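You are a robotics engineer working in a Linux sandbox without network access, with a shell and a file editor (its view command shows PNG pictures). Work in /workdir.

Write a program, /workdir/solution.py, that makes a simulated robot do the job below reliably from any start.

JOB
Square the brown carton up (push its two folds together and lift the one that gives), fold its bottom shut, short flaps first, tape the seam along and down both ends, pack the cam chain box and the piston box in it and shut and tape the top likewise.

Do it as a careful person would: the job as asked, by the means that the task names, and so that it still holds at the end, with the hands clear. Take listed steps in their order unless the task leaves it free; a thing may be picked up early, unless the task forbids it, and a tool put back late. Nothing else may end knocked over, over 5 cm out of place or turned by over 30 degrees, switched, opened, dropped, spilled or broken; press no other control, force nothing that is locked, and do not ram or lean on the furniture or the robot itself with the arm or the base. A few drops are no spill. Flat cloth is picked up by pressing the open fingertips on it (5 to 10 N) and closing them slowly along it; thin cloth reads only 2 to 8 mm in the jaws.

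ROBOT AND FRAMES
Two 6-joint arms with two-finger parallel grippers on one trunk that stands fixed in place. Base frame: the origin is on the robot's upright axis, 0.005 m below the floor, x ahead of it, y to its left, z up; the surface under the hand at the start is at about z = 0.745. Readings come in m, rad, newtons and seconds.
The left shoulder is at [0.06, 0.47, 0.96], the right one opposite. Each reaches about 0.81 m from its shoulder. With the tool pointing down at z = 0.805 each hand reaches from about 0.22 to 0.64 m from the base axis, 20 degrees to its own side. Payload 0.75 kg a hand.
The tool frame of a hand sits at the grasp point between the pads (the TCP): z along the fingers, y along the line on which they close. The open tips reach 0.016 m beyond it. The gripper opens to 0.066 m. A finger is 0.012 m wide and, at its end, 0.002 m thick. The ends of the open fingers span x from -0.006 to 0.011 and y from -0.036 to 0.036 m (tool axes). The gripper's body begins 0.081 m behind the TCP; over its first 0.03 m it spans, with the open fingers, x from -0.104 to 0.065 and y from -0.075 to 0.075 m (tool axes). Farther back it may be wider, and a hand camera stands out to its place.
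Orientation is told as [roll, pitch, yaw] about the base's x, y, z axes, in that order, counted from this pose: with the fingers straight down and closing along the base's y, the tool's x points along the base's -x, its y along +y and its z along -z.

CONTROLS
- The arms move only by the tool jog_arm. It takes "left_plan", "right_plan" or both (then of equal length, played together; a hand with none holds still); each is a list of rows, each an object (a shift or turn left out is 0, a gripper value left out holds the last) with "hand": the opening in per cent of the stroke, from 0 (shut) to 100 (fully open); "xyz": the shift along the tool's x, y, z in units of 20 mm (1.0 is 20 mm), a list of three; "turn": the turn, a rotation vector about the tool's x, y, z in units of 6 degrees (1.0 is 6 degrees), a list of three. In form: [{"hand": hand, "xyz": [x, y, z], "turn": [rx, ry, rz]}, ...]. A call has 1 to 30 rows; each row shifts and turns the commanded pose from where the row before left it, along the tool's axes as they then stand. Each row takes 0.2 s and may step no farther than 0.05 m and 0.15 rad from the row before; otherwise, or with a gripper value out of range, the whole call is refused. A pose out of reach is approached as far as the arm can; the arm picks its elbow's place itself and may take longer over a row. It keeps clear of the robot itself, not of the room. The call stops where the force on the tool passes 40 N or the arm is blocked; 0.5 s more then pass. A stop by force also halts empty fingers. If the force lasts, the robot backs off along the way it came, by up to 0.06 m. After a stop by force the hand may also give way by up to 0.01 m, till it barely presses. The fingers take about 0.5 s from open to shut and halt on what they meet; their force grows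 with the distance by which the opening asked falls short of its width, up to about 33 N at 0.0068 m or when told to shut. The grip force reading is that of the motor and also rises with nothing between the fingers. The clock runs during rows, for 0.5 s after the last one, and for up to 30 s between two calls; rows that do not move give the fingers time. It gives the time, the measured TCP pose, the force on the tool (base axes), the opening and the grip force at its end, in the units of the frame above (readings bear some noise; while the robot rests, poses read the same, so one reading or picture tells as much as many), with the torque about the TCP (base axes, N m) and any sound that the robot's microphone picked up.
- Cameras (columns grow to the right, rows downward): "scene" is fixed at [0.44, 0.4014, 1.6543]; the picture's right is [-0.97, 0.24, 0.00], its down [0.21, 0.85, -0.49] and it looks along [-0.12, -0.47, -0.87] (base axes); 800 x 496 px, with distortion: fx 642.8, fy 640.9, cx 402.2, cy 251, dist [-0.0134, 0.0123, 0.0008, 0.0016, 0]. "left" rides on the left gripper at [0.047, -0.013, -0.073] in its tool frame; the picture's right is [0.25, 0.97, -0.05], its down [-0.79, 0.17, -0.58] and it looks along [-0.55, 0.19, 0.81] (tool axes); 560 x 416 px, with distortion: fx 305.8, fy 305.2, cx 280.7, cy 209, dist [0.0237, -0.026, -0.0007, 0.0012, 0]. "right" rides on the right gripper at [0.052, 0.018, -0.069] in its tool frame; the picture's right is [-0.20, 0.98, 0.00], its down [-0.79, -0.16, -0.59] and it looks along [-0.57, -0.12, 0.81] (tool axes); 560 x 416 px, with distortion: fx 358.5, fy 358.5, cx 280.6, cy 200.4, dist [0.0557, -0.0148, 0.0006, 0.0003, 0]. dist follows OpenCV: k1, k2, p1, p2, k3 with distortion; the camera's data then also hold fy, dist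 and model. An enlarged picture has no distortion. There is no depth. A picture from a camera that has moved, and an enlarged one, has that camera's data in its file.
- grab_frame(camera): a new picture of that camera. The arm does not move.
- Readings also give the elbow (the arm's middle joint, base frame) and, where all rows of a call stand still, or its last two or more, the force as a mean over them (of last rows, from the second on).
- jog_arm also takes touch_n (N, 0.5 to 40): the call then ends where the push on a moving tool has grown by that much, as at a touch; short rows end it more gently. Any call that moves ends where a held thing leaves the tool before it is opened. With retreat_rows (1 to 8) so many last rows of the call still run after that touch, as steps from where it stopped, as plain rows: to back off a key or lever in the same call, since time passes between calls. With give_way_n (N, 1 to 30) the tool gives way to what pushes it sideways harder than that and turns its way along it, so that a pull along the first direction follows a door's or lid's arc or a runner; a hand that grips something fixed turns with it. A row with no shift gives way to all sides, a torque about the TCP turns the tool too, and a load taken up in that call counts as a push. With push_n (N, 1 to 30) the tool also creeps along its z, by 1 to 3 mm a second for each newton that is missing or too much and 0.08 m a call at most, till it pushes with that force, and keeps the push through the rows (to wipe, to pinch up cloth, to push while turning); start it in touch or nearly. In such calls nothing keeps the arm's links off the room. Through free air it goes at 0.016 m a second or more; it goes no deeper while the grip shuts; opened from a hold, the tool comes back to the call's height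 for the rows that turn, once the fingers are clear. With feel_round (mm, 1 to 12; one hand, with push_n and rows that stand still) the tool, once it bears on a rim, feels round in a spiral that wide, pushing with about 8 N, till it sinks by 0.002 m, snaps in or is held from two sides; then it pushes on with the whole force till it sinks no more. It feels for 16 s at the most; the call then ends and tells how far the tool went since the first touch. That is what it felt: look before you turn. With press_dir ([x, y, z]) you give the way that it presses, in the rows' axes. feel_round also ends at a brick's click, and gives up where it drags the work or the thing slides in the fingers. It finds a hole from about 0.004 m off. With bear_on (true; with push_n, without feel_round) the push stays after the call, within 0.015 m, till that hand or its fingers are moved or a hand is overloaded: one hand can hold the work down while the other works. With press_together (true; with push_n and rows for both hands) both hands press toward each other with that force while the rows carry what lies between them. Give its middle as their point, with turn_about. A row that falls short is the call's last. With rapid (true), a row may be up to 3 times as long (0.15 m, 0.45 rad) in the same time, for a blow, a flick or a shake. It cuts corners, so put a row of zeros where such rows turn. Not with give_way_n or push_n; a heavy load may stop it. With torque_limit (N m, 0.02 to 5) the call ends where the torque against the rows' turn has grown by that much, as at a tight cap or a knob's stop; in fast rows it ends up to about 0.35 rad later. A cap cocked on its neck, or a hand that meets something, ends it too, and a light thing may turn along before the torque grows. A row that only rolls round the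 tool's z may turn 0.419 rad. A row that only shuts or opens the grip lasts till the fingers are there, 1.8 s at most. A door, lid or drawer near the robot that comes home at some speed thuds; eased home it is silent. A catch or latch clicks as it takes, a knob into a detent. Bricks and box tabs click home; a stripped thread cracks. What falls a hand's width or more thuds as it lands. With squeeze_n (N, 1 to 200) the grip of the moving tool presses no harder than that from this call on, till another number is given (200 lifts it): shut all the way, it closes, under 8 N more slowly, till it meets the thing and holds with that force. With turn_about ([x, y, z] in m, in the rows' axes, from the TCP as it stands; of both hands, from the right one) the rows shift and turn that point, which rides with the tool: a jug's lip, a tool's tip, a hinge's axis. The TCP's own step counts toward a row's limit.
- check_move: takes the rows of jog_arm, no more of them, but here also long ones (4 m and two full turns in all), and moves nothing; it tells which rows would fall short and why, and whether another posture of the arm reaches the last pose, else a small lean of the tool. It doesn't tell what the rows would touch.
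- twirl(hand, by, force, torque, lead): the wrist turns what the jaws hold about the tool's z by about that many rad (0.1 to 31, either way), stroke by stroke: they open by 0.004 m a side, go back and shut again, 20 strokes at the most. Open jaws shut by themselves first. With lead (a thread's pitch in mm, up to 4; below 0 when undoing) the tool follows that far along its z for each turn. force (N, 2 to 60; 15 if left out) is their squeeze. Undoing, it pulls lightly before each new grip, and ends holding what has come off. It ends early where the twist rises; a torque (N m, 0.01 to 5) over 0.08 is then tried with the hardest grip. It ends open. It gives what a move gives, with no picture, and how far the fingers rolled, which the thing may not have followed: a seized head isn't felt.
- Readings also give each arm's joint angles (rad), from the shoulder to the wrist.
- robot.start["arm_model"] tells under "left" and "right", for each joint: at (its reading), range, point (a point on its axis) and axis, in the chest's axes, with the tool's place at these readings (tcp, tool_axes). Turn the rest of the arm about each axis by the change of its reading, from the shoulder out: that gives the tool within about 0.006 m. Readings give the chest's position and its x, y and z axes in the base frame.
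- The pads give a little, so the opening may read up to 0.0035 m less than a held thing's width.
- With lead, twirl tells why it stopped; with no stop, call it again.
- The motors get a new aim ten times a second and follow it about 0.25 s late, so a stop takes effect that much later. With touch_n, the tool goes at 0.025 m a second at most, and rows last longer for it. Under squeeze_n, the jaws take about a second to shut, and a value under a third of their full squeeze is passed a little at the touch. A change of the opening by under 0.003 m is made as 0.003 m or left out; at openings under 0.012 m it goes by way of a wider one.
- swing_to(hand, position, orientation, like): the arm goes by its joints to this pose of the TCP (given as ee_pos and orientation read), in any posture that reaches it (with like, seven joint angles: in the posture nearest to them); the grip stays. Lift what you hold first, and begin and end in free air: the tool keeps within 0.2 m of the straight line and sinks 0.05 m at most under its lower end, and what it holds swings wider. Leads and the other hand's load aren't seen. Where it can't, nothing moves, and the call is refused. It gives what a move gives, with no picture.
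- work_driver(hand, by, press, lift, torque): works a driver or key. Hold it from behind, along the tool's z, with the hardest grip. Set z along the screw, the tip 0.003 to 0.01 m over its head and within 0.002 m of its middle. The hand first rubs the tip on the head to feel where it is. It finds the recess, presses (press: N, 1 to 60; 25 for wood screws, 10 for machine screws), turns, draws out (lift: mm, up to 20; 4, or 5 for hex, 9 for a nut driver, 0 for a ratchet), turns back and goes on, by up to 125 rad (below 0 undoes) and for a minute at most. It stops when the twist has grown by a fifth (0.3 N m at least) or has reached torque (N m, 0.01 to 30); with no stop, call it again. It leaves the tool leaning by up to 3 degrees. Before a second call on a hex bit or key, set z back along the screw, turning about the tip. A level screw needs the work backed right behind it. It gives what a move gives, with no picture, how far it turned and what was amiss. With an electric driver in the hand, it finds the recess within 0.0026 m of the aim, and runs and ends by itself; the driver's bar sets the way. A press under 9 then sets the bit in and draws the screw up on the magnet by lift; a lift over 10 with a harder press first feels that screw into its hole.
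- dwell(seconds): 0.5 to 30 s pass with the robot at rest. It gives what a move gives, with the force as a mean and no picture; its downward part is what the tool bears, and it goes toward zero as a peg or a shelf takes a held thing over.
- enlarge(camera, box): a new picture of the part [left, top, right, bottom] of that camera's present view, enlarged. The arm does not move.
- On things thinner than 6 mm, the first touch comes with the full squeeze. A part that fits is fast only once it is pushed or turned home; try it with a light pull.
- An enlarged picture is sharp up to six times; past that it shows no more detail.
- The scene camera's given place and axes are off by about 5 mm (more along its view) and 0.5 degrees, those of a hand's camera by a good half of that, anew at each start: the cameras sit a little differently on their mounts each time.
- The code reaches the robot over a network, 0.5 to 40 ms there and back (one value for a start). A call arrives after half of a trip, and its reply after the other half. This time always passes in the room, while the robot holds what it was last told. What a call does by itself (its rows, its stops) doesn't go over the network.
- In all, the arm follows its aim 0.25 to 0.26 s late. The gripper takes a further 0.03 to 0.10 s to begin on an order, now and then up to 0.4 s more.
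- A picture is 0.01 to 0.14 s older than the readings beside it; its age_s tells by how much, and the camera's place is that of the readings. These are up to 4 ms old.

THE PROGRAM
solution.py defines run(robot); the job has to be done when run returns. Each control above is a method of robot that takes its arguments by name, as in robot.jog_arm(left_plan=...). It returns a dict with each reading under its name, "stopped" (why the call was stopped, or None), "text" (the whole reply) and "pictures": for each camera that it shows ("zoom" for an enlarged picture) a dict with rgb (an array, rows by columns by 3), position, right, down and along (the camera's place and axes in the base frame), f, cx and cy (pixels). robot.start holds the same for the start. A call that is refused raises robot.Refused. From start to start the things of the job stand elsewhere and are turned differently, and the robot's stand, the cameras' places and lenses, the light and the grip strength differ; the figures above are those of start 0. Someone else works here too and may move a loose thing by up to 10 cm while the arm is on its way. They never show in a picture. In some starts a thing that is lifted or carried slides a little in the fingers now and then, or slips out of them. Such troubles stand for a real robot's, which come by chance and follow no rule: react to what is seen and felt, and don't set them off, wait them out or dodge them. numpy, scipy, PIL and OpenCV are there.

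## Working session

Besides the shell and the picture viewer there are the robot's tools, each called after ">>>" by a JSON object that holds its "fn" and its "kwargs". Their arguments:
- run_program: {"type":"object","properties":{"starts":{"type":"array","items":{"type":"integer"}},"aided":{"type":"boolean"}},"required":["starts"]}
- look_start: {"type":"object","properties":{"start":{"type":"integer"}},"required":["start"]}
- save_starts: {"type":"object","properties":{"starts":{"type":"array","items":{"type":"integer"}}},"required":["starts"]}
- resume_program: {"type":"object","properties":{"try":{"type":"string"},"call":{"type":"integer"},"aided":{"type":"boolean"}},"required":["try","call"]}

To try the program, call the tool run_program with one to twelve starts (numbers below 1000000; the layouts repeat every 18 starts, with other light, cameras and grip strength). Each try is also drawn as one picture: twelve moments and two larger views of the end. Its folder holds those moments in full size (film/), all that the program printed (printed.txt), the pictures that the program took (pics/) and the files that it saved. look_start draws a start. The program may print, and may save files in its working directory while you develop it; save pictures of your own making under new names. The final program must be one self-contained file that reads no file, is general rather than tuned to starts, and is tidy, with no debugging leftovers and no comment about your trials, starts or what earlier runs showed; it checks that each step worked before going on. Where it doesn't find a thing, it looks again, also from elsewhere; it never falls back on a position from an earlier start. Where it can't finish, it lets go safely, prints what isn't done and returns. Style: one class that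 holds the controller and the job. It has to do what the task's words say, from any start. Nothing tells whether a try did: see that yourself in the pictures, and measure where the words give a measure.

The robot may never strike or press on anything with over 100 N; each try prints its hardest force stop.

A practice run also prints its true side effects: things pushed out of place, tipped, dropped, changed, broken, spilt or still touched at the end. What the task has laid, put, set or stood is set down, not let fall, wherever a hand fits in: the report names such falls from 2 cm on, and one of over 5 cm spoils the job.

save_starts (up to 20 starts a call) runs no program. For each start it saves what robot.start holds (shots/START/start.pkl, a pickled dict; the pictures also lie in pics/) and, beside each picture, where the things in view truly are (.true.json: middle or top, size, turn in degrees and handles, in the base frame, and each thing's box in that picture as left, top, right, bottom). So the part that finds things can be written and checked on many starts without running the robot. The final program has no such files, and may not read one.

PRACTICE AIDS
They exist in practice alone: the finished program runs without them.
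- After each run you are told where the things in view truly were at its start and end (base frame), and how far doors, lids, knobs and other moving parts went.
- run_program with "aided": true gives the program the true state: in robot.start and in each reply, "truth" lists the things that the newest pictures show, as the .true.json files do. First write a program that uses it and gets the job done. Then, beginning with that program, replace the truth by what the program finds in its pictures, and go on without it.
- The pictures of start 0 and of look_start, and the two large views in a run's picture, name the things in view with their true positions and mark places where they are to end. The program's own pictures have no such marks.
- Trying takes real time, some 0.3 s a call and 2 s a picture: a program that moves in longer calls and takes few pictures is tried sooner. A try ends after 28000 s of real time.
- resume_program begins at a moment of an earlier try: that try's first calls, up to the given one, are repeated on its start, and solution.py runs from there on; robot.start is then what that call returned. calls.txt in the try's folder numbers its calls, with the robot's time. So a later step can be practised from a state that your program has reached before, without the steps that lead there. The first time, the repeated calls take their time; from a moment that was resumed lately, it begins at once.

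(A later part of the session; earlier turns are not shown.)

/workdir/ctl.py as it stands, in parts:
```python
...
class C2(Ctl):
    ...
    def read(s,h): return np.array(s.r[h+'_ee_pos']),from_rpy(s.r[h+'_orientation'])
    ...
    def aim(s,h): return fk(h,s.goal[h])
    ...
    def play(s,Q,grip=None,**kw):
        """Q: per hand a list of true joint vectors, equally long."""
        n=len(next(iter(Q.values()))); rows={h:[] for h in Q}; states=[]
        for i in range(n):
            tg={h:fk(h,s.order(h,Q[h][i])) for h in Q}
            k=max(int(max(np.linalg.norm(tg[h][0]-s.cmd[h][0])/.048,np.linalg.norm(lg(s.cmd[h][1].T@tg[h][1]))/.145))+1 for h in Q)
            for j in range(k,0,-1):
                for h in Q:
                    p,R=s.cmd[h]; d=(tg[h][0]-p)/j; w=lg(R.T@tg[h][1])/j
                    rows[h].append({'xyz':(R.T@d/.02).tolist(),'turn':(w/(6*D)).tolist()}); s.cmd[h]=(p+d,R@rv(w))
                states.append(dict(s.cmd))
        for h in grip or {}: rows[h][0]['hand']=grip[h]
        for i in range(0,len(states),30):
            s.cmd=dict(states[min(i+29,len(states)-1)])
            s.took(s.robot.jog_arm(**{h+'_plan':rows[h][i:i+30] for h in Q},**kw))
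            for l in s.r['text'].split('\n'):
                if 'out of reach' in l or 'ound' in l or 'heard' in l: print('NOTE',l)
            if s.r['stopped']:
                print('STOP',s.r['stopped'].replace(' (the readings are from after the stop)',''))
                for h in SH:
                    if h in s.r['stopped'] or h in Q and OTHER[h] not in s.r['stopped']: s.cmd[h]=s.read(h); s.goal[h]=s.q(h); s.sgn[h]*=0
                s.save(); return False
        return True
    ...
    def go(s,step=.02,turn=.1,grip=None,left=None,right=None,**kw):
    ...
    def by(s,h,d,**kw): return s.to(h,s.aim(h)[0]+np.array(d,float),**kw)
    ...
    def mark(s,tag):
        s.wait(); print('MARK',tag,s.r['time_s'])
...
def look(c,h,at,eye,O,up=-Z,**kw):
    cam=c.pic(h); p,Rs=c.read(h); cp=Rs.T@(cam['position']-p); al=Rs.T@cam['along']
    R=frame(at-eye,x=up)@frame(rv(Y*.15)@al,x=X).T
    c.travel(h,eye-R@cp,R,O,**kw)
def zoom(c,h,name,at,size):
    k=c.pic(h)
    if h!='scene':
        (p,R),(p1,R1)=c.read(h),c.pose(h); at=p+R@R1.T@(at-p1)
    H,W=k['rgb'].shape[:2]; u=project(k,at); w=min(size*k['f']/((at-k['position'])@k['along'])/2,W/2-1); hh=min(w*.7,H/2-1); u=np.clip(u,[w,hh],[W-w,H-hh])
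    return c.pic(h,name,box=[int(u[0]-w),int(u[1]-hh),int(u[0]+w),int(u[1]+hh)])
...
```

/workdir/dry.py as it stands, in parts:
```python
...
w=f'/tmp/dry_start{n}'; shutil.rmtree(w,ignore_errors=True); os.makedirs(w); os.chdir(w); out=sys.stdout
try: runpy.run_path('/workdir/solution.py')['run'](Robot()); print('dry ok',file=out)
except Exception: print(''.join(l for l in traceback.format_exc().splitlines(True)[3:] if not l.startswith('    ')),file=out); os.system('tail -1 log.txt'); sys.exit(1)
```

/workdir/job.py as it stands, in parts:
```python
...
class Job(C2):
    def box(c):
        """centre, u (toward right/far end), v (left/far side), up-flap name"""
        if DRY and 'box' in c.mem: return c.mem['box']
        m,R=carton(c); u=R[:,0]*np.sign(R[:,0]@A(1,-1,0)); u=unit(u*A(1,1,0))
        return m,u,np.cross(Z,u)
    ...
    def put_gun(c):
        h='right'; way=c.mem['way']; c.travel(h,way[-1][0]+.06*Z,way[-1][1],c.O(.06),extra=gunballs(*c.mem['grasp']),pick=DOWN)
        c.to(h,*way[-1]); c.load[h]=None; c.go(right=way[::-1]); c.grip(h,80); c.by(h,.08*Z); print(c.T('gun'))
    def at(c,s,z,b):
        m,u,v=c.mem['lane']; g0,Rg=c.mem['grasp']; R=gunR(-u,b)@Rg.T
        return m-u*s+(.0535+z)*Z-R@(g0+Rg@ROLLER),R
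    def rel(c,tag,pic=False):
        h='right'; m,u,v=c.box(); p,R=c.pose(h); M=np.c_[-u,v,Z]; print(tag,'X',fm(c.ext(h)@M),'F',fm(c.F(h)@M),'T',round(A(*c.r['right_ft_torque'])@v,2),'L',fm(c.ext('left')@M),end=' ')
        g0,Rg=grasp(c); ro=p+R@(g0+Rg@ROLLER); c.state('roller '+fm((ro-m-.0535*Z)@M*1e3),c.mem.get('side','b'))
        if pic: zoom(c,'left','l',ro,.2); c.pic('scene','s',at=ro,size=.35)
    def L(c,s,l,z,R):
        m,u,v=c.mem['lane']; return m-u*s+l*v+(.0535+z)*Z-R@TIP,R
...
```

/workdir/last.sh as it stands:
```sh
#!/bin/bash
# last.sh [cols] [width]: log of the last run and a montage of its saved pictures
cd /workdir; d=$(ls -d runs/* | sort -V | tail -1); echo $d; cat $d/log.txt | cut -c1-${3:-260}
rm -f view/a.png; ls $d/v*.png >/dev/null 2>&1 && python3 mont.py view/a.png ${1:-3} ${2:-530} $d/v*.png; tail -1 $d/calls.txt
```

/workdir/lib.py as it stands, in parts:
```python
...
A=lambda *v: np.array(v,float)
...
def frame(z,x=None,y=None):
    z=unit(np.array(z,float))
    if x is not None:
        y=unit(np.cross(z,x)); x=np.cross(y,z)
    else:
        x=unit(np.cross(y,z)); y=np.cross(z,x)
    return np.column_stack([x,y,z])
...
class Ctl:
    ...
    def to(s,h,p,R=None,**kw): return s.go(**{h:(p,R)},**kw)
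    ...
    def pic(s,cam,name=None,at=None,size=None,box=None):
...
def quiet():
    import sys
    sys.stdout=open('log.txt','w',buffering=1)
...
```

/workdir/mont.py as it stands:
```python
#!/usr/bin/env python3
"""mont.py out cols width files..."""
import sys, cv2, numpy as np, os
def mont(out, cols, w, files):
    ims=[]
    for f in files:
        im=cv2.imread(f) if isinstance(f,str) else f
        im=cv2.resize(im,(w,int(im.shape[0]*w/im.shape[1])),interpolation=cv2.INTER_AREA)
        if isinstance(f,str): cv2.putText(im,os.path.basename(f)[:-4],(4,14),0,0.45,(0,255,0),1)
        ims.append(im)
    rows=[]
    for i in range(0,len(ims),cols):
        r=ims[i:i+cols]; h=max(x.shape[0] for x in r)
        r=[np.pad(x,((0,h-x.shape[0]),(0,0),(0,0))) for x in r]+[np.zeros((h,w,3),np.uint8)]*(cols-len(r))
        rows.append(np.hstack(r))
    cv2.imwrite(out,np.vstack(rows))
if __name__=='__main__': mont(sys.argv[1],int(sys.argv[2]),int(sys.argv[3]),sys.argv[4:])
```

```bash
cd /workdir && ./last.sh 5 320 | sed 's/ u (.*//'
```

```text
runs/037_start14
state from /workdir/runs/036_start14/tr2.pkl
   grasp (53 -20 -3) 0.0 -18.5 
[  -9.6548   19.9437  126.0766 -171.1897  -34.5636   -2.94  ]
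   grasp (56 -16 -3) 1.8 -19.0 
   grasp (56 -15 -3) 1.6 -17.7 
MARK gun 350.5
   grasp (61 -14 -1) 1.6 -16.3 
 t=370.1 l p=(322 -6 955) e=(4 -3 23) r=(-2 -2 -0) X=(-0 2 8) F=(0 -7 22) o=65.3
   hold fb=89.1 kb=90.3 lb=90.0 rb=90.0 ft=1.8 kt=-1.2 lt=0.0 rt=0.0 lw=88.5 (384 -43 884)
MARK hold 371.1
wall X (-3 3 -0) F (-15 14 -9) T -0.6 L (1 1 8)    grasp (60 -16 -1) 2.1 -19.6 
   roller (-133 0 -59) fb=89.1 kb=90.3 lb=90.0 rb=90.0 (384 -43 884)
wall top X (-3 4 -1) F (-6 1 -15) T -0.53 L (1 1 8)    grasp (60 -16 -1) 1.9 -20.3 
   roller (-133 -1 -15) fb=89.1 kb=90.3 lb=90.0 rb=90.0 (384 -43 884)
NOTE heard: rip, rip, rip
NOTE heard: rip
top X (-0 1 3) F (-4 15 -2) T -0.17 L (1 1 8)    grasp (59 -15 -3) -0.5 -18.3 
   roller (-22 -3 11) fb=90.3 kb=90.3 lb=90.1 rb=90.0 (384 -43 884)
left off X (1 -0 3) F (-3 15 2) T 0.09 L (0 0 -0)    grasp (60 -15 -3) -0.3 -17.7 
   roller (-30 -6 11) fb=90.3 kb=90.3 lb=90.1 rb=90.0 (376 -34 884)
NOTE heard: rip, rip, rip, rip
alone X (0 3 3) F (-5 -13 -1) T -0.17 L (1 1 1)    grasp (59 -15 -3) -0.0 -18.2 
   roller (45 -3 11) fb=90.3 kb=90.3 lb=90.0 rb=90.0 (376 -34 884)
 t=399.0 l p=(452 -23 954) e=(-0 -5 20) r=(-2 -1 -0) X=(-2 1 5) F=(8 -6 20) o=0.0
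NOTE heard: rip
edge X (-0 -1 2) F (-9 -13 -1) T -0.09 L (1 -0 5)    grasp (57 -15 -3) -0.1 -18.0 
   roller (115 -1 11) fb=90.2 kb=90.3 lb=90.0 rb=90.0 (374 -38 884)
MARK edge 405.3
NOTE heard: rip
round X (1 3 4) F (-9 -11 3) T -0.39 L (1 -0 5)    grasp (57 -15 -4) -0.4 -18.6 
   roller (119 -0 10) fb=90.2 kb=90.3 lb=90.0 rb=90.0 (374 -38 884)
NOTE heard: rip
down X (1 0 5) F (3 3 10) T -1.17 L (1 -0 5)    grasp (48 -27 -4) -1.2 -40.9 
   roller (112 -1 -18) fb=90.2 kb=90.3 lb=90.0 rb=90.0 (375 -38 884)
MARK down 411.6
NOTE heard: rip
40 X (2 3 6) F (9 10 4) T -1.23 L (1 -0 5)    grasp (47 -29 -3) -0.6 -43.4 
   roller (105 3 -14) fb=90.2 kb=90.3 lb=90.0 rb=90.0 (375 -38 884)
NOTE heard: rip
32 X (2 4 7) F (8 10 4) T -1.25 L (1 -0 5)    grasp (47 -30 -4) -1.5 -45.0 
   roller (100 2 -11) fb=90.2 kb=90.3 lb=90.0 rb=90.0 (375 -38 884)
24 X (1 0 9) F (6 9 8) T -1.28 L (0 -1 5)    grasp (47 -30 -4) -1.4 -47.1 
   roller (95 3 -7) fb=90.3 kb=90.3 lb=90.0 rb=90.0 (375 -38 884)
NOTE heard: rip
out X (1 7 8) F (-8 -9 9) T -1.84 L (0 -1 5)    grasp (44 -33 -4) -1.8 -51.5 
   roller (118 3 -12) fb=90.3 kb=90.3 lb=90.0 rb=90.0 (375 -38 884)
177 419.1 s grab_frame
```

View /workdir/view/a.png

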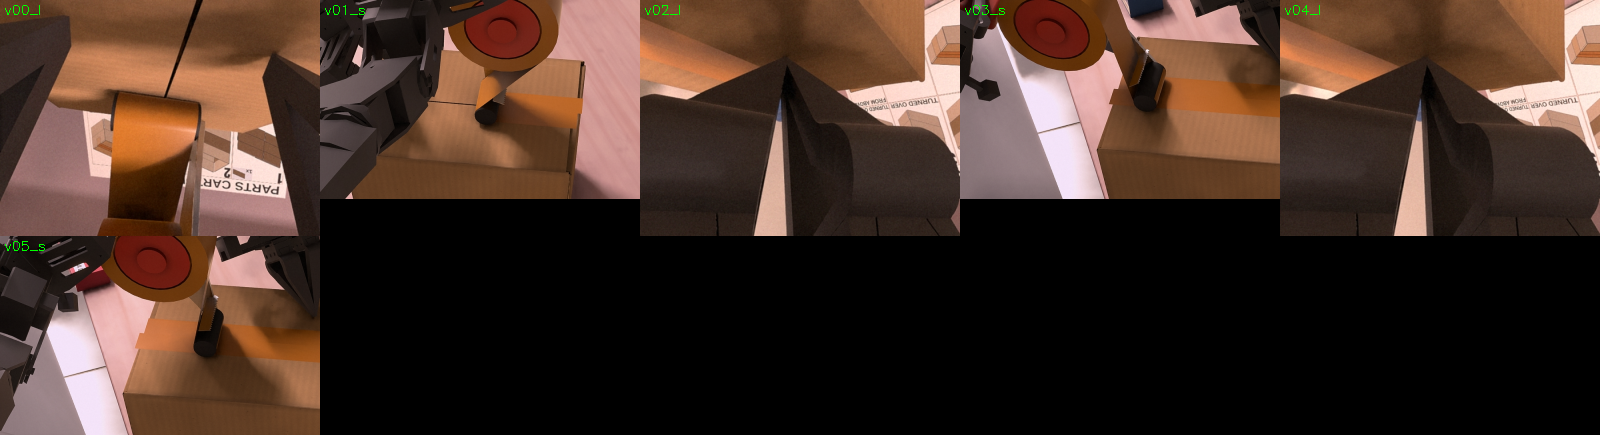

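View /workdir/runs/037_start14/film.png

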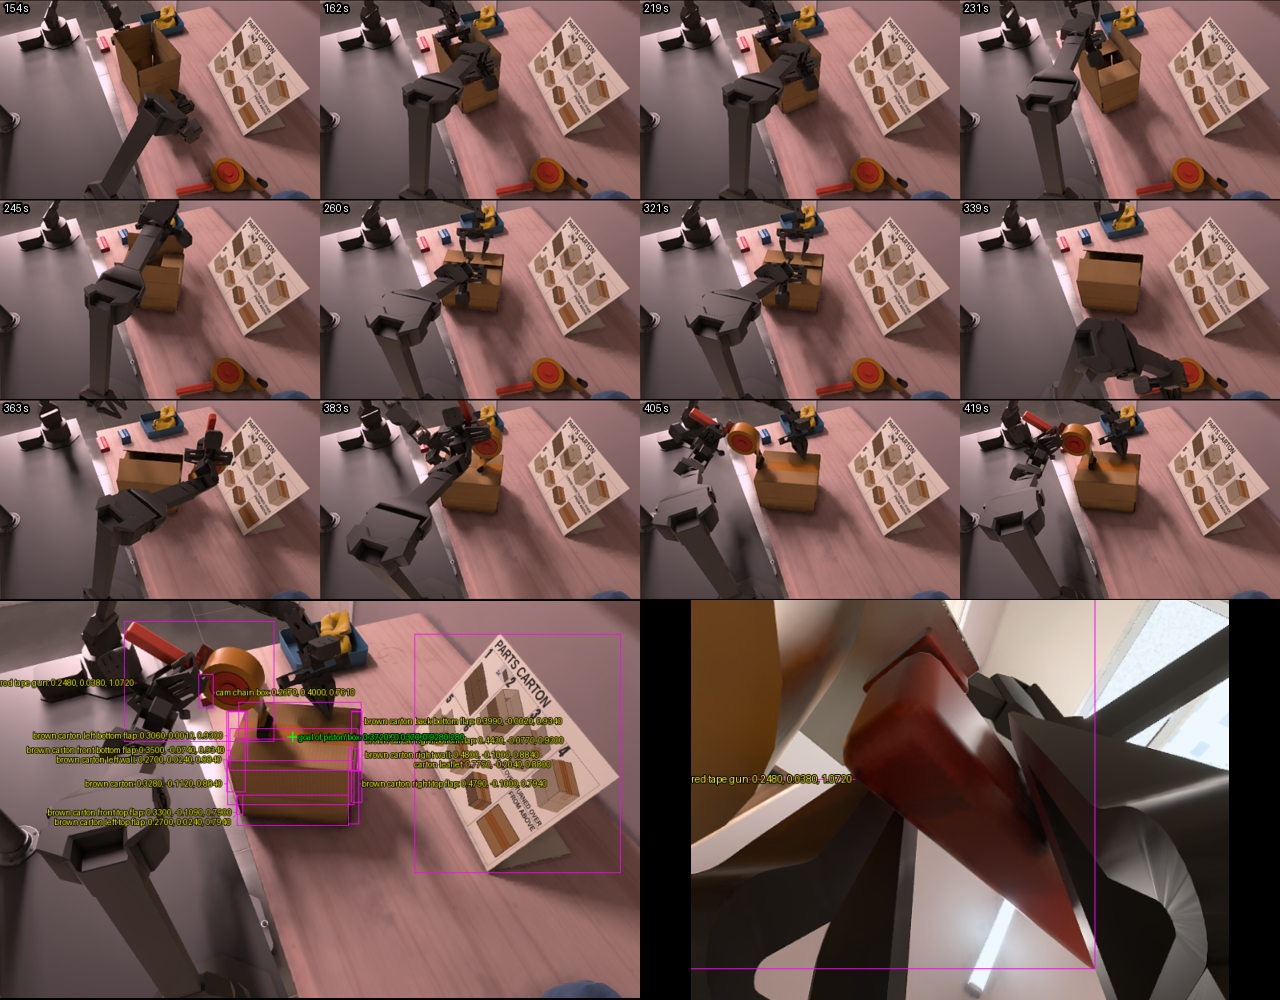

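```bash
cd /workdir && grep -n " 371.1\| 405.3" runs/037_start14/calls.txt; python3 - <<'E'
s=open('/workdir/job.py').read()
s=s.replace("    def rel(c,","""    def on(c,s,z,psi,b,F,gap=0):
        \"\"\"roller on the outline point (s,z) whose normal is psi from up toward travel, pressing with F\"\"\"
        n=A(np.sin(psi*D),np.cos(psi*D)); y=A(-np.cos(b*D),np.sin(b*D))
        return c.at(*(A(s,z)+(.0125+gap)*n-F*(n/500+y*(y@n)/280)),b)
    def rel(c,""")
s=s.replace("if pic: zoom(c,'left','l',ro,.2); c.pic('scene','s',at=ro,size=.35)","if pic: c.pic('scene','s',at=ro,size=.3)")
open('/workdir/job.py','w').write(s)
E
cat > solution.py <<'E'
import sys; sys.path.insert(0,'/workdir')
from job import *
def run(robot):
    quiet()
    c=Job(robot); h='right'; m,u,v=c.mem['lane']=c.box(); at,rel,on=c.at,c.rel,c.on; E=.1235
    for b,F in ((-20,4),(-45,6)):
        c.to(h,*on(-E,-.06,-90,b,0,.01)); c.to(h,*on(-E,-.06,-90,b,F),step=.005); rel(f'wall {b}')
        c.to(h,*on(-E,-.005,-90,b,F),step=.005); stuck='rip' in c.r['text']; rel('wall top')
        c.to(h,*on(-E,-.005,-90,b,0,.025),step=.005); rel('off',True)
        if stuck: break
    c.go(right=[on(-E,-.005,-90,b,F),on(-E,0,-45,b/2,4),on(-E,0,0,0,4),on(-.02,0,0,20,4)],step=.005); rel('top',True)
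    c.by('left',.04*Z); c.by('left',-.04*u)
    R=frame(-v*.8+u*.6-1.2*Z,x=-Z)
    c.go(left=[(c.aim('left')[0]+.12*v,None),c.L(-.02,.14,.04,R)],grip={'left':0})
    c.to(h,*on(.06,0,0,35,4),step=.005); rel('alone')
    c.to('left',*c.L(-.05,.05,.03,R)); c.to('left',*c.L(-.05,.05,-.018,R),step=.006); c.mem['lane']=c.box()
    c.to(h,*on(E,0,0,50,3),step=.005); rel('edge'); c.mark('edge')
    c.go(right=[on(E,0,30,52,2),on(E,0,60,55,2),on(E,0,90,58,2)],step=.004); rel('round')
    c.go(right=[on(E,-.01,90,58,4),on(E,-.065,90,58,4)],step=.004); rel('down',True); c.mark('down')
    for b in (45,35,25):
        c.to(h,*on(E,-.065,90,b,3),turn=.03); rel(b,b==25)
    c.to(h,*at(.15,-.07,24),step=.004); rel('out',True)
    c.to(h,*at(.19,-.04,30),step=.005); rel('away',True); c.mark('e')
E
python3 dry.py 037 $(grep " 371.1" runs/037_start14/calls.txt | cut -d' ' -f1)
```

```text
148:148 371.1 s dwell
163:163 405.3 s dwell
dry ok
```

>>> {"fn": "resume_program", "kwargs": {"try": "037_start14", "call": 148, "aided": true}}

```text
start 14: the program ran to its end; ended at 435 s after 31 calls; force stops 0; side effects: parts carton back bottom is still touched; carton gun is still touched; picture: runs/038_start14/film.png
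truly, at the start (base frame, m): brown carton middle [0.39, -0.14, 0.749], turned -87.0 degrees; cam chain box middle [0.37, 0.198, 0.761], turned -102.0 degrees; brown carton inside top [0.346, -0.142, 0.836], turned -87.0 degrees; piston box middle [0.479, 0.224, 0.773], turned -32.0 degrees; brown carton left wall middle [0.389, -0.105, 0.756], turned to 2.0 degrees (shut 90.0, open 0.0); brown carton left bottom flap middle [0.299, -0.109, 0.756], turned to 0.0 degrees (shut 90.0, open 0.0); brown carton front bottom flap middle [0.297, -0.145, 0.749], turned to 0.0 degrees (shut 90.0, open 0.0); brown carton left top flap middle [0.479, -0.101, 0.756], turned to 0.0 degrees (shut 90.0, open 0.0); brown carton front top flap middle [0.484, -0.136, 0.749], turned to 0.0 degrees (shut 90.0, open 0.0); brown carton back wall middle [0.398, -0.31, 0.759], turned to 178.0 degrees (shut 90.0, open 0.0); brown carton back bottom flap middle [0.305, -0.314, 0.759], turned to 0.0 degrees (shut 90.0, open 0.0); brown carton back top flap middle [0.492, -0.306, 0.759], turned to 0.0 degrees (shut 90.0, open 0.0); brown carton right wall middle [0.4, -0.345, 0.752], turned to 2.0 degrees (shut 90.0, open 0.0); brown carton right bottom flap middle [0.31, -0.349, 0.752], turned to -0.0 degrees (shut 90.0, open 0.0); brown carton right top flap middle [0.49, -0.341, 0.752], turned to -0.0 degrees (shut 90.0, open 0.0); red tape gun middle [0.438, -0.503, 0.776], turned -14.0 degrees
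truly, at the end (base frame, m): brown carton middle [0.339, -0.119, 0.884], turned -31.0 degrees; brown carton inside top [0.383, -0.045, 0.928], turned -31.0 degrees; piston box middle [0.396, 0.398, 0.773], turned -90.0 degrees; brown carton back bottom flap middle [0.41, -0.009, 0.934], turned to 90.3 degrees (shut 90.0, open 0.0); brown carton right bottom flap middle [0.453, -0.085, 0.931], turned to 90.0 degrees (shut 90.0, open 0.0); red tape gun middle [0.195, 0.068, 1.045], turned -38.0 degrees; brown carton back wall middle [0.432, 0.028, 0.884], turned to 91.7 degrees (shut 90.0, open 0.0); brown carton front bottom flap middle [0.361, -0.082, 0.934], turned to 90.2 degrees (shut 90.0, open 0.0); brown carton right wall middle [0.49, -0.108, 0.884], turned to 88.3 degrees (shut 90.0, open 0.0); brown carton left bottom flap middle [0.317, -0.006, 0.931], turned to 90.0 degrees (shut 90.0, open 0.0); brown carton right top flap middle [0.49, -0.108, 0.794], turned to 0.0 degrees (shut 90.0, open 0.0); brown carton left wall middle [0.281, 0.017, 0.884], turned to 88.3 degrees (shut 90.0, open 0.0); brown carton front top flap middle [0.34, -0.118, 0.79], turned to 2.0 degrees (shut 90.0, open 0.0); brown carton left top flap middle [0.281, 0.017, 0.794], turned to 0.0 degrees (shut 90.0, open 0.0); carton leaflet middle [0.775, -0.204, 0.88], turned -101.0 degrees
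truly, parts that move: brown carton left wall turns from 90 (shut) to 0 (open) degrees: 2 at the start, 2 to 88.4 on the way, 88.3 at the end; brown carton left bottom flap turns from 90 (shut) to 0 (open) degrees: 0 at the start, 0 to 90.1 on the way, 90 at the end; brown carton front bottom flap turns from 90 (shut) to 0 (open) degrees: 0 at the start, 0 to 90.3 on the way, 90.2 at the end; brown carton left top flap turns from 90 (shut) to 0 (open) degrees: 0 at the start, 0 to 0 on the way, 0 at the end; brown carton front top flap turns from 90 (shut) to 0 (open) degrees: 0 at the start, 0 to 5.3 on the way, 2 at the end; brown carton back wall turns from 90 (shut) to 0 (open) degrees: 178 at the start, 91.2 to 178 on the way, 91.7 at the end; brown carton back bottom flap turns from 90 (shut) to 0 (open) degrees: 0 at the start, 0 to 90.3 on the way, 90.3 at the end; brown carton back top flap turns from 90 (shut) to 0 (open) degrees: 0 at the start, -2.4 to 0.3 on the way, -1.7 at the end
```

```bash
cd /workdir && ./last.sh 4 400 | sed 's/ u (.*//; s/ lb=.* rb=[0-9.]*//'
```

```text
runs/038_start14
state from /workdir/runs/037_start14/tr2.pkl
STALE wall -20 X (-3 1 -1) F (-18 13 -10) T -0.77 L (1 1 8)    grasp (60 -17 -2) 1.4 -19.3 
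STALE    roller (-133 -2 -62) fb=89.1 kb=90.3 (384 -43 884)
STALE wall top X (-4 4 -1) F (-5 2 -12) T -0.83 L (1 1 8)    grasp (61 -17 -1) 1.7 -20.4 
STALE    roller (-133 -1 -11) fb=89.1 kb=90.3 (384 -43 884)
STALE off X (-1 2 1) F (14 -13 -5) T 0.02 L (1 1 8)    grasp (62 -17 -1) 2.5 -18.7 
STALE    roller (-163 4 -2) fb=89.1 kb=90.3 (384 -43 884)
NOTE heard: rip
NOTE heard: rip, rip
NOTE heard: rip
top X (-1 4 3) F (-3 16 -2) T -0.1 L (1 1 8)    grasp (60 -14 -3) 0.1 -17.4 
   roller (-18 -1 11) fb=90.2 kb=90.3 (384 -43 884)
NOTE heard: rip, rip, rip, rip
alone X (0 6 3) F (-5 -14 -1) T -0.22 L (1 0 1)    grasp (59 -14 -3) 0.2 -17.1 
   roller (63 -1 11) fb=90.2 kb=90.3 (386 -41 884)
NOTE heard: rip
edge X (1 2 1) F (-9 -13 -4) T 0.31 L (-1 -1 5)    grasp (58 -14 -3) -0.0 -17.3 
   roller (134 -3 2) fb=90.2 kb=90.3 (384 -44 884)
MARK edge 415.3
round X (0 0 1) F (-6 -9 -0) T 0.48 L (-1 -1 5)    grasp (58 -14 -2) 0.3 -16.1 
   roller (135 -1 6) fb=90.2 kb=90.3 (384 -45 884)
NOTE heard: rip
down X (1 3 1) F (3 2 3) T 0.63 L (-2 -1 5)    grasp (58 -13 -4) -0.2 -15.4 
   roller (134 -3 -60) fb=90.2 kb=90.3 (384 -45 884)
MARK down 422.5
45 X (3 8 -1) F (12 14 -11) T 0.59 L (-2 -1 5)    grasp (59 -14 -4) -0.9 -16.2 
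   roller (132 -6 -66) fb=90.2 kb=90.3 (384 -45 884)
NOTE heard: snap
35 X (4 6 1) F (13 14 -8) T 0.6 L (-2 -1 5)    grasp (60 -13 -5) -1.2 -14.8 
   roller (139 -5 -60) fb=90.2 kb=90.3 (384 -46 884)
25 X (5 2 3) F (14 14 -4) T 0.72 L (-3 -2 5)    grasp (61 -11 -5) -1.6 -12.2 
   roller (146 -5 -55) fb=90.2 kb=90.3 (386 -46 884)
out X (1 5 1) F (-7 -14 -1) T 0.24 L (-3 -2 5)    grasp (60 -11 -5) -1.9 -11.6 
   roller (157 -8 -68) fb=90.2 kb=90.3 (386 -46 884)
away X (-0 0 1) F (-9 -12 -3) T 0.17 L (-3 -2 5)    grasp (60 -11 -4) -1.3 -11.2 
   roller (197 -6 -41) fb=90.2 kb=90.3 (386 -46 884)
MARK e 434.6
179 434.6 s dwell
```

View /workdir/view/a.png

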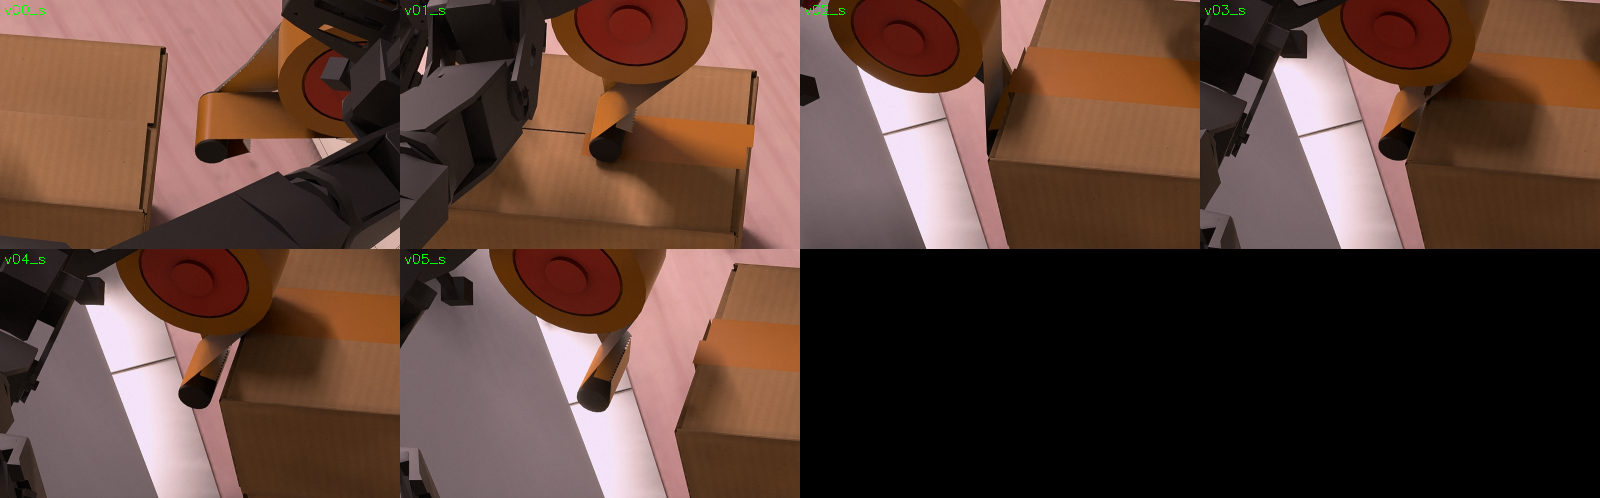

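```bash
cd /workdir
python3 - <<'E'
s=open('/workdir/solution.py').read()
s=s.replace("((-20,4),(-45,6))","((-45,6),(-70,9))").replace("'rip' in","'heard' in").replace("(45,35,25)","(45,33)").replace("b==25","False").replace("rel('top',True)","rel('top')").replace("rel('down',True)","rel('down')")
s=s.replace("    c.to(h,*at(.15,-.07,24),step=.004); rel('out',True)\n","").replace("rel('away',True); c.mark('e')","""c.by('left',.05*Z); c.by('left',.1*v+.03*Z,grip={'left':100}); c.by(h,.1*Z); c.mark('cut')
    c.put_gun(); c.mark('back')
    look(c,'left',m-u*.12+.03*Z,m-u*.3+v*.05+.14*Z,c.O(.06)); c.pic('left','near')
    look(c,h,m+u*.12+.03*Z,m+u*.24-v*.2+.12*Z,c.O(.06)); c.pic(h,'far'); c.mark('e')""")
open('/workdir/solution.py','w').write(s)
E
python3 dry.py 037 148
```

```text
dry ok
```

>>> {"fn": "resume_program", "kwargs": {"try": "037_start14", "call": 148, "aided": true}}

```text
start 14: the program ran to its end; ended at 475 s after 42 calls; force stops 0; side effects: none; picture: runs/039_start14/film.png
truly, at the start (base frame, m): brown carton middle [0.39, -0.14, 0.749], turned -87.0 degrees; cam chain box middle [0.37, 0.198, 0.761], turned -102.0 degrees; brown carton inside top [0.346, -0.142, 0.836], turned -87.0 degrees; piston box middle [0.479, 0.224, 0.773], turned -32.0 degrees; brown carton left wall middle [0.389, -0.105, 0.756], turned to 2.0 degrees (shut 90.0, open 0.0); brown carton left bottom flap middle [0.299, -0.109, 0.756], turned to 0.0 degrees (shut 90.0, open 0.0); brown carton front bottom flap middle [0.297, -0.145, 0.749], turned to 0.0 degrees (shut 90.0, open 0.0); brown carton left top flap middle [0.479, -0.101, 0.756], turned to 0.0 degrees (shut 90.0, open 0.0); brown carton front top flap middle [0.484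, -0.136, 0.749], turned to 0.0 degrees (shut 90.0, open 0.0); brown carton back wall middle [0.398, -0.31, 0.759], turned to 178.0 degrees (shut 90.0, open 0.0); brown carton back bottom flap middle [0.305, -0.314, 0.759], turned to 0.0 degrees (shut 90.0, open 0.0); brown carton back top flap middle [0.492, -0.306, 0.759], turned to 0.0 degrees (shut 90.0, open 0.0); brown carton right wall middle [0.4, -0.345, 0.752], turned to 2.0 degrees (shut 90.0, open 0.0); brown carton right bottom flap middle [0.31, -0.349, 0.752], turned to -0.0 degrees (shut 90.0, open 0.0); brown carton right top flap middle [0.49, -0.341, 0.752], turned to -0.0 degrees (shut 90.0, open 0.0); red tape gun middle [0.438, -0.503, 0.776], turned -14.0 degrees
truly, at the end (base frame, m): brown carton middle [0.339, -0.117, 0.884], turned -31.0 degrees; cam chain box middle [0.267, 0.4, 0.761], turned -90.0 degrees; brown carton inside top [0.383, -0.042, 0.928], turned -31.0 degrees; piston box middle [0.396, 0.398, 0.773], turned -90.0 degrees; brown carton left wall middle [0.281, 0.019, 0.884], turned to 88.3 degrees (shut 90.0, open 0.0); brown carton left bottom flap middle [0.317, -0.004, 0.931], turned to 90.0 degrees (shut 90.0, open 0.0); brown carton right wall middle [0.49, -0.106, 0.884], turned to 88.3 degrees (shut 90.0, open 0.0); brown carton right bottom flap middle [0.453, -0.083, 0.931], turned to 90.0 degrees (shut 90.0, open 0.0); brown carton front bottom flap middle [0.361, -0.08, 0.934], turned to 90.1 degrees (shut 90.0, open 0.0); brown carton left top flap middle [0.281, 0.019, 0.794], turned to 0.0 degrees (shut 90.0, open 0.0); brown carton right top flap middle [0.49, -0.106, 0.794], turned to 0.0 degrees (shut 90.0, open 0.0); brown carton back bottom flap middle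 [0.41, -0.007, 0.934], turned to 90.3 degrees (shut 90.0, open 0.0); brown carton back wall middle [0.432, 0.03, 0.884], turned to 91.7 degrees (shut 90.0, open 0.0); brown carton front top flap middle [0.339, -0.116, 0.79], turned to 1.2 degrees (shut 90.0, open 0.0); brown carton back top flap middle [0.432, 0.031, 0.79], turned to -0.8 degrees (shut 90.0, open 0.0); carton leaflet middle [0.775, -0.204, 0.88], turned -101.0 degrees
truly, parts that move: brown carton left wall turns from 90 (shut) to 0 (open) degrees: 2 at the start, 2 to 88.4 on the way, 88.3 at the end; brown carton left bottom flap turns from 90 (shut) to 0 (open) degrees: 0 at the start, 0 to 90 on the way, 90 at the end; brown carton front bottom flap turns from 90 (shut) to 0 (open) degrees: 0 at the start, 0 to 90.1 on the way, 90.1 at the end; brown carton left top flap turns from 90 (shut) to 0 (open) degrees: 0 at the start, 0 to 0 on the way, 0 at the end; brown carton front top flap turns from 90 (shut) to 0 (open) degrees: 0 at the start, 0 to 3.5 on the way, 1.2 at the end; brown carton back wall turns from 90 (shut) to 0 (open) degrees: 178 at the start, 91.6 to 178 on the way, 91.7 at the end; brown carton back bottom flap turns from 90 (shut) to 0 (open) degrees: 0 at the start, 0 to 90.3 on the way, 90.3 at the end; brown carton back top flap turns from 90 (shut) to 0 (open) degrees: 0 at the start, -0.8 to 0 on the way, -0.8 at the end
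```

```bash
cd /workdir && ./last.sh 4 400 | sed 's/ u (.*//; s/ lb=.* rb=[0-9.]*//'
```

```text
runs/039_start14
state from /workdir/runs/037_start14/tr2.pkl
wall -45 X (-3 -1 -0) F (-21 12 -12) T -0.82 L (1 1 8)    grasp (61 -20 -1) 2.0 -22.6 
   roller (-133 0 -61) fb=89.1 kb=90.3 (384 -43 884)
NOTE heard: rip
wall top X (-3 1 -1) F (-4 0 -14) T -0.73 L (1 1 8)    grasp (61 -21 -1) 2.1 -23.9 
   roller (-131 0 -11) fb=89.1 kb=90.3 (384 -43 884)
off X (1 -2 1) F (18 -14 -2) T -0.12 L (1 1 8)    grasp (61 -21 -1) 2.1 -23.2 
   roller (-167 1 -5) fb=89.1 kb=90.3 (384 -43 884)
NOTE heard: rip
NOTE heard: rip
NOTE heard: rip, rip, rip
top X (0 -2 2) F (-3 16 -1) T -0.09 L (1 1 8)    grasp (60 -14 -3) -0.4 -16.9 
   roller (-17 -5 11) fb=90.1 kb=90.3 (384 -43 884)
NOTE heard: rip, rip, rip, rip
alone X (-0 1 3) F (-6 -12 1) T -0.2 L (-1 0 0)    grasp (59 -14 -3) 0.1 -16.3 
   roller (63 -4 11) fb=90.1 kb=90.3 (386 -41 884)
NOTE heard: rip, rip
edge X (-0 -3 1) F (-10 -14 -4) T 0.26 L (1 -0 5)    grasp (59 -14 -3) -0.1 -17.4 
   roller (133 -4 1) fb=90.1 kb=90.3 (384 -46 884)
MARK edge 419.2
round X (-1 -4 1) F (-8 -11 -2) T 0.43 L (1 -0 5)    grasp (58 -14 -3) 0.3 -16.1 
   roller (135 -4 6) fb=90.1 kb=90.3 (384 -46 884)
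NOTE heard: rip
down X (1 0 1) F (0 0 2) T 0.56 L (0 -1 5)    grasp (58 -14 -4) -0.3 -15.5 
   roller (133 -5 -60) fb=90.1 kb=90.3 (384 -46 884)
MARK down 426.3
45 X (0 -2 -1) F (10 15 -11) T 0.36 L (0 -1 5)    grasp (59 -12 -4) -0.8 -14.8 
   roller (133 -9 -66) fb=90.1 kb=90.3 (384 -46 884)
NOTE heard: snap
33 X (3 -5 1) F (13 14 -7) T 0.7 L (-2 -1 5)    grasp (60 -13 -5) -1.4 -15.6 
   roller (141 -9 -60) fb=90.1 kb=90.3 (386 -46 884)
MARK cut 438.9
{'name': 'red tape gun', 'centre': [0.441, -0.507, 0.776], 'size': [0.307, 0.125, 0.058], 'yaw': -15.0, 'tilt': 0, 'foot_top_z': [0.747, 0.805], 'handles': [[0.346, -0.499, 0.776]], 'time': 461.6}
MARK back 462.6
MARK e 474.9
190 474.9 s dwell
```

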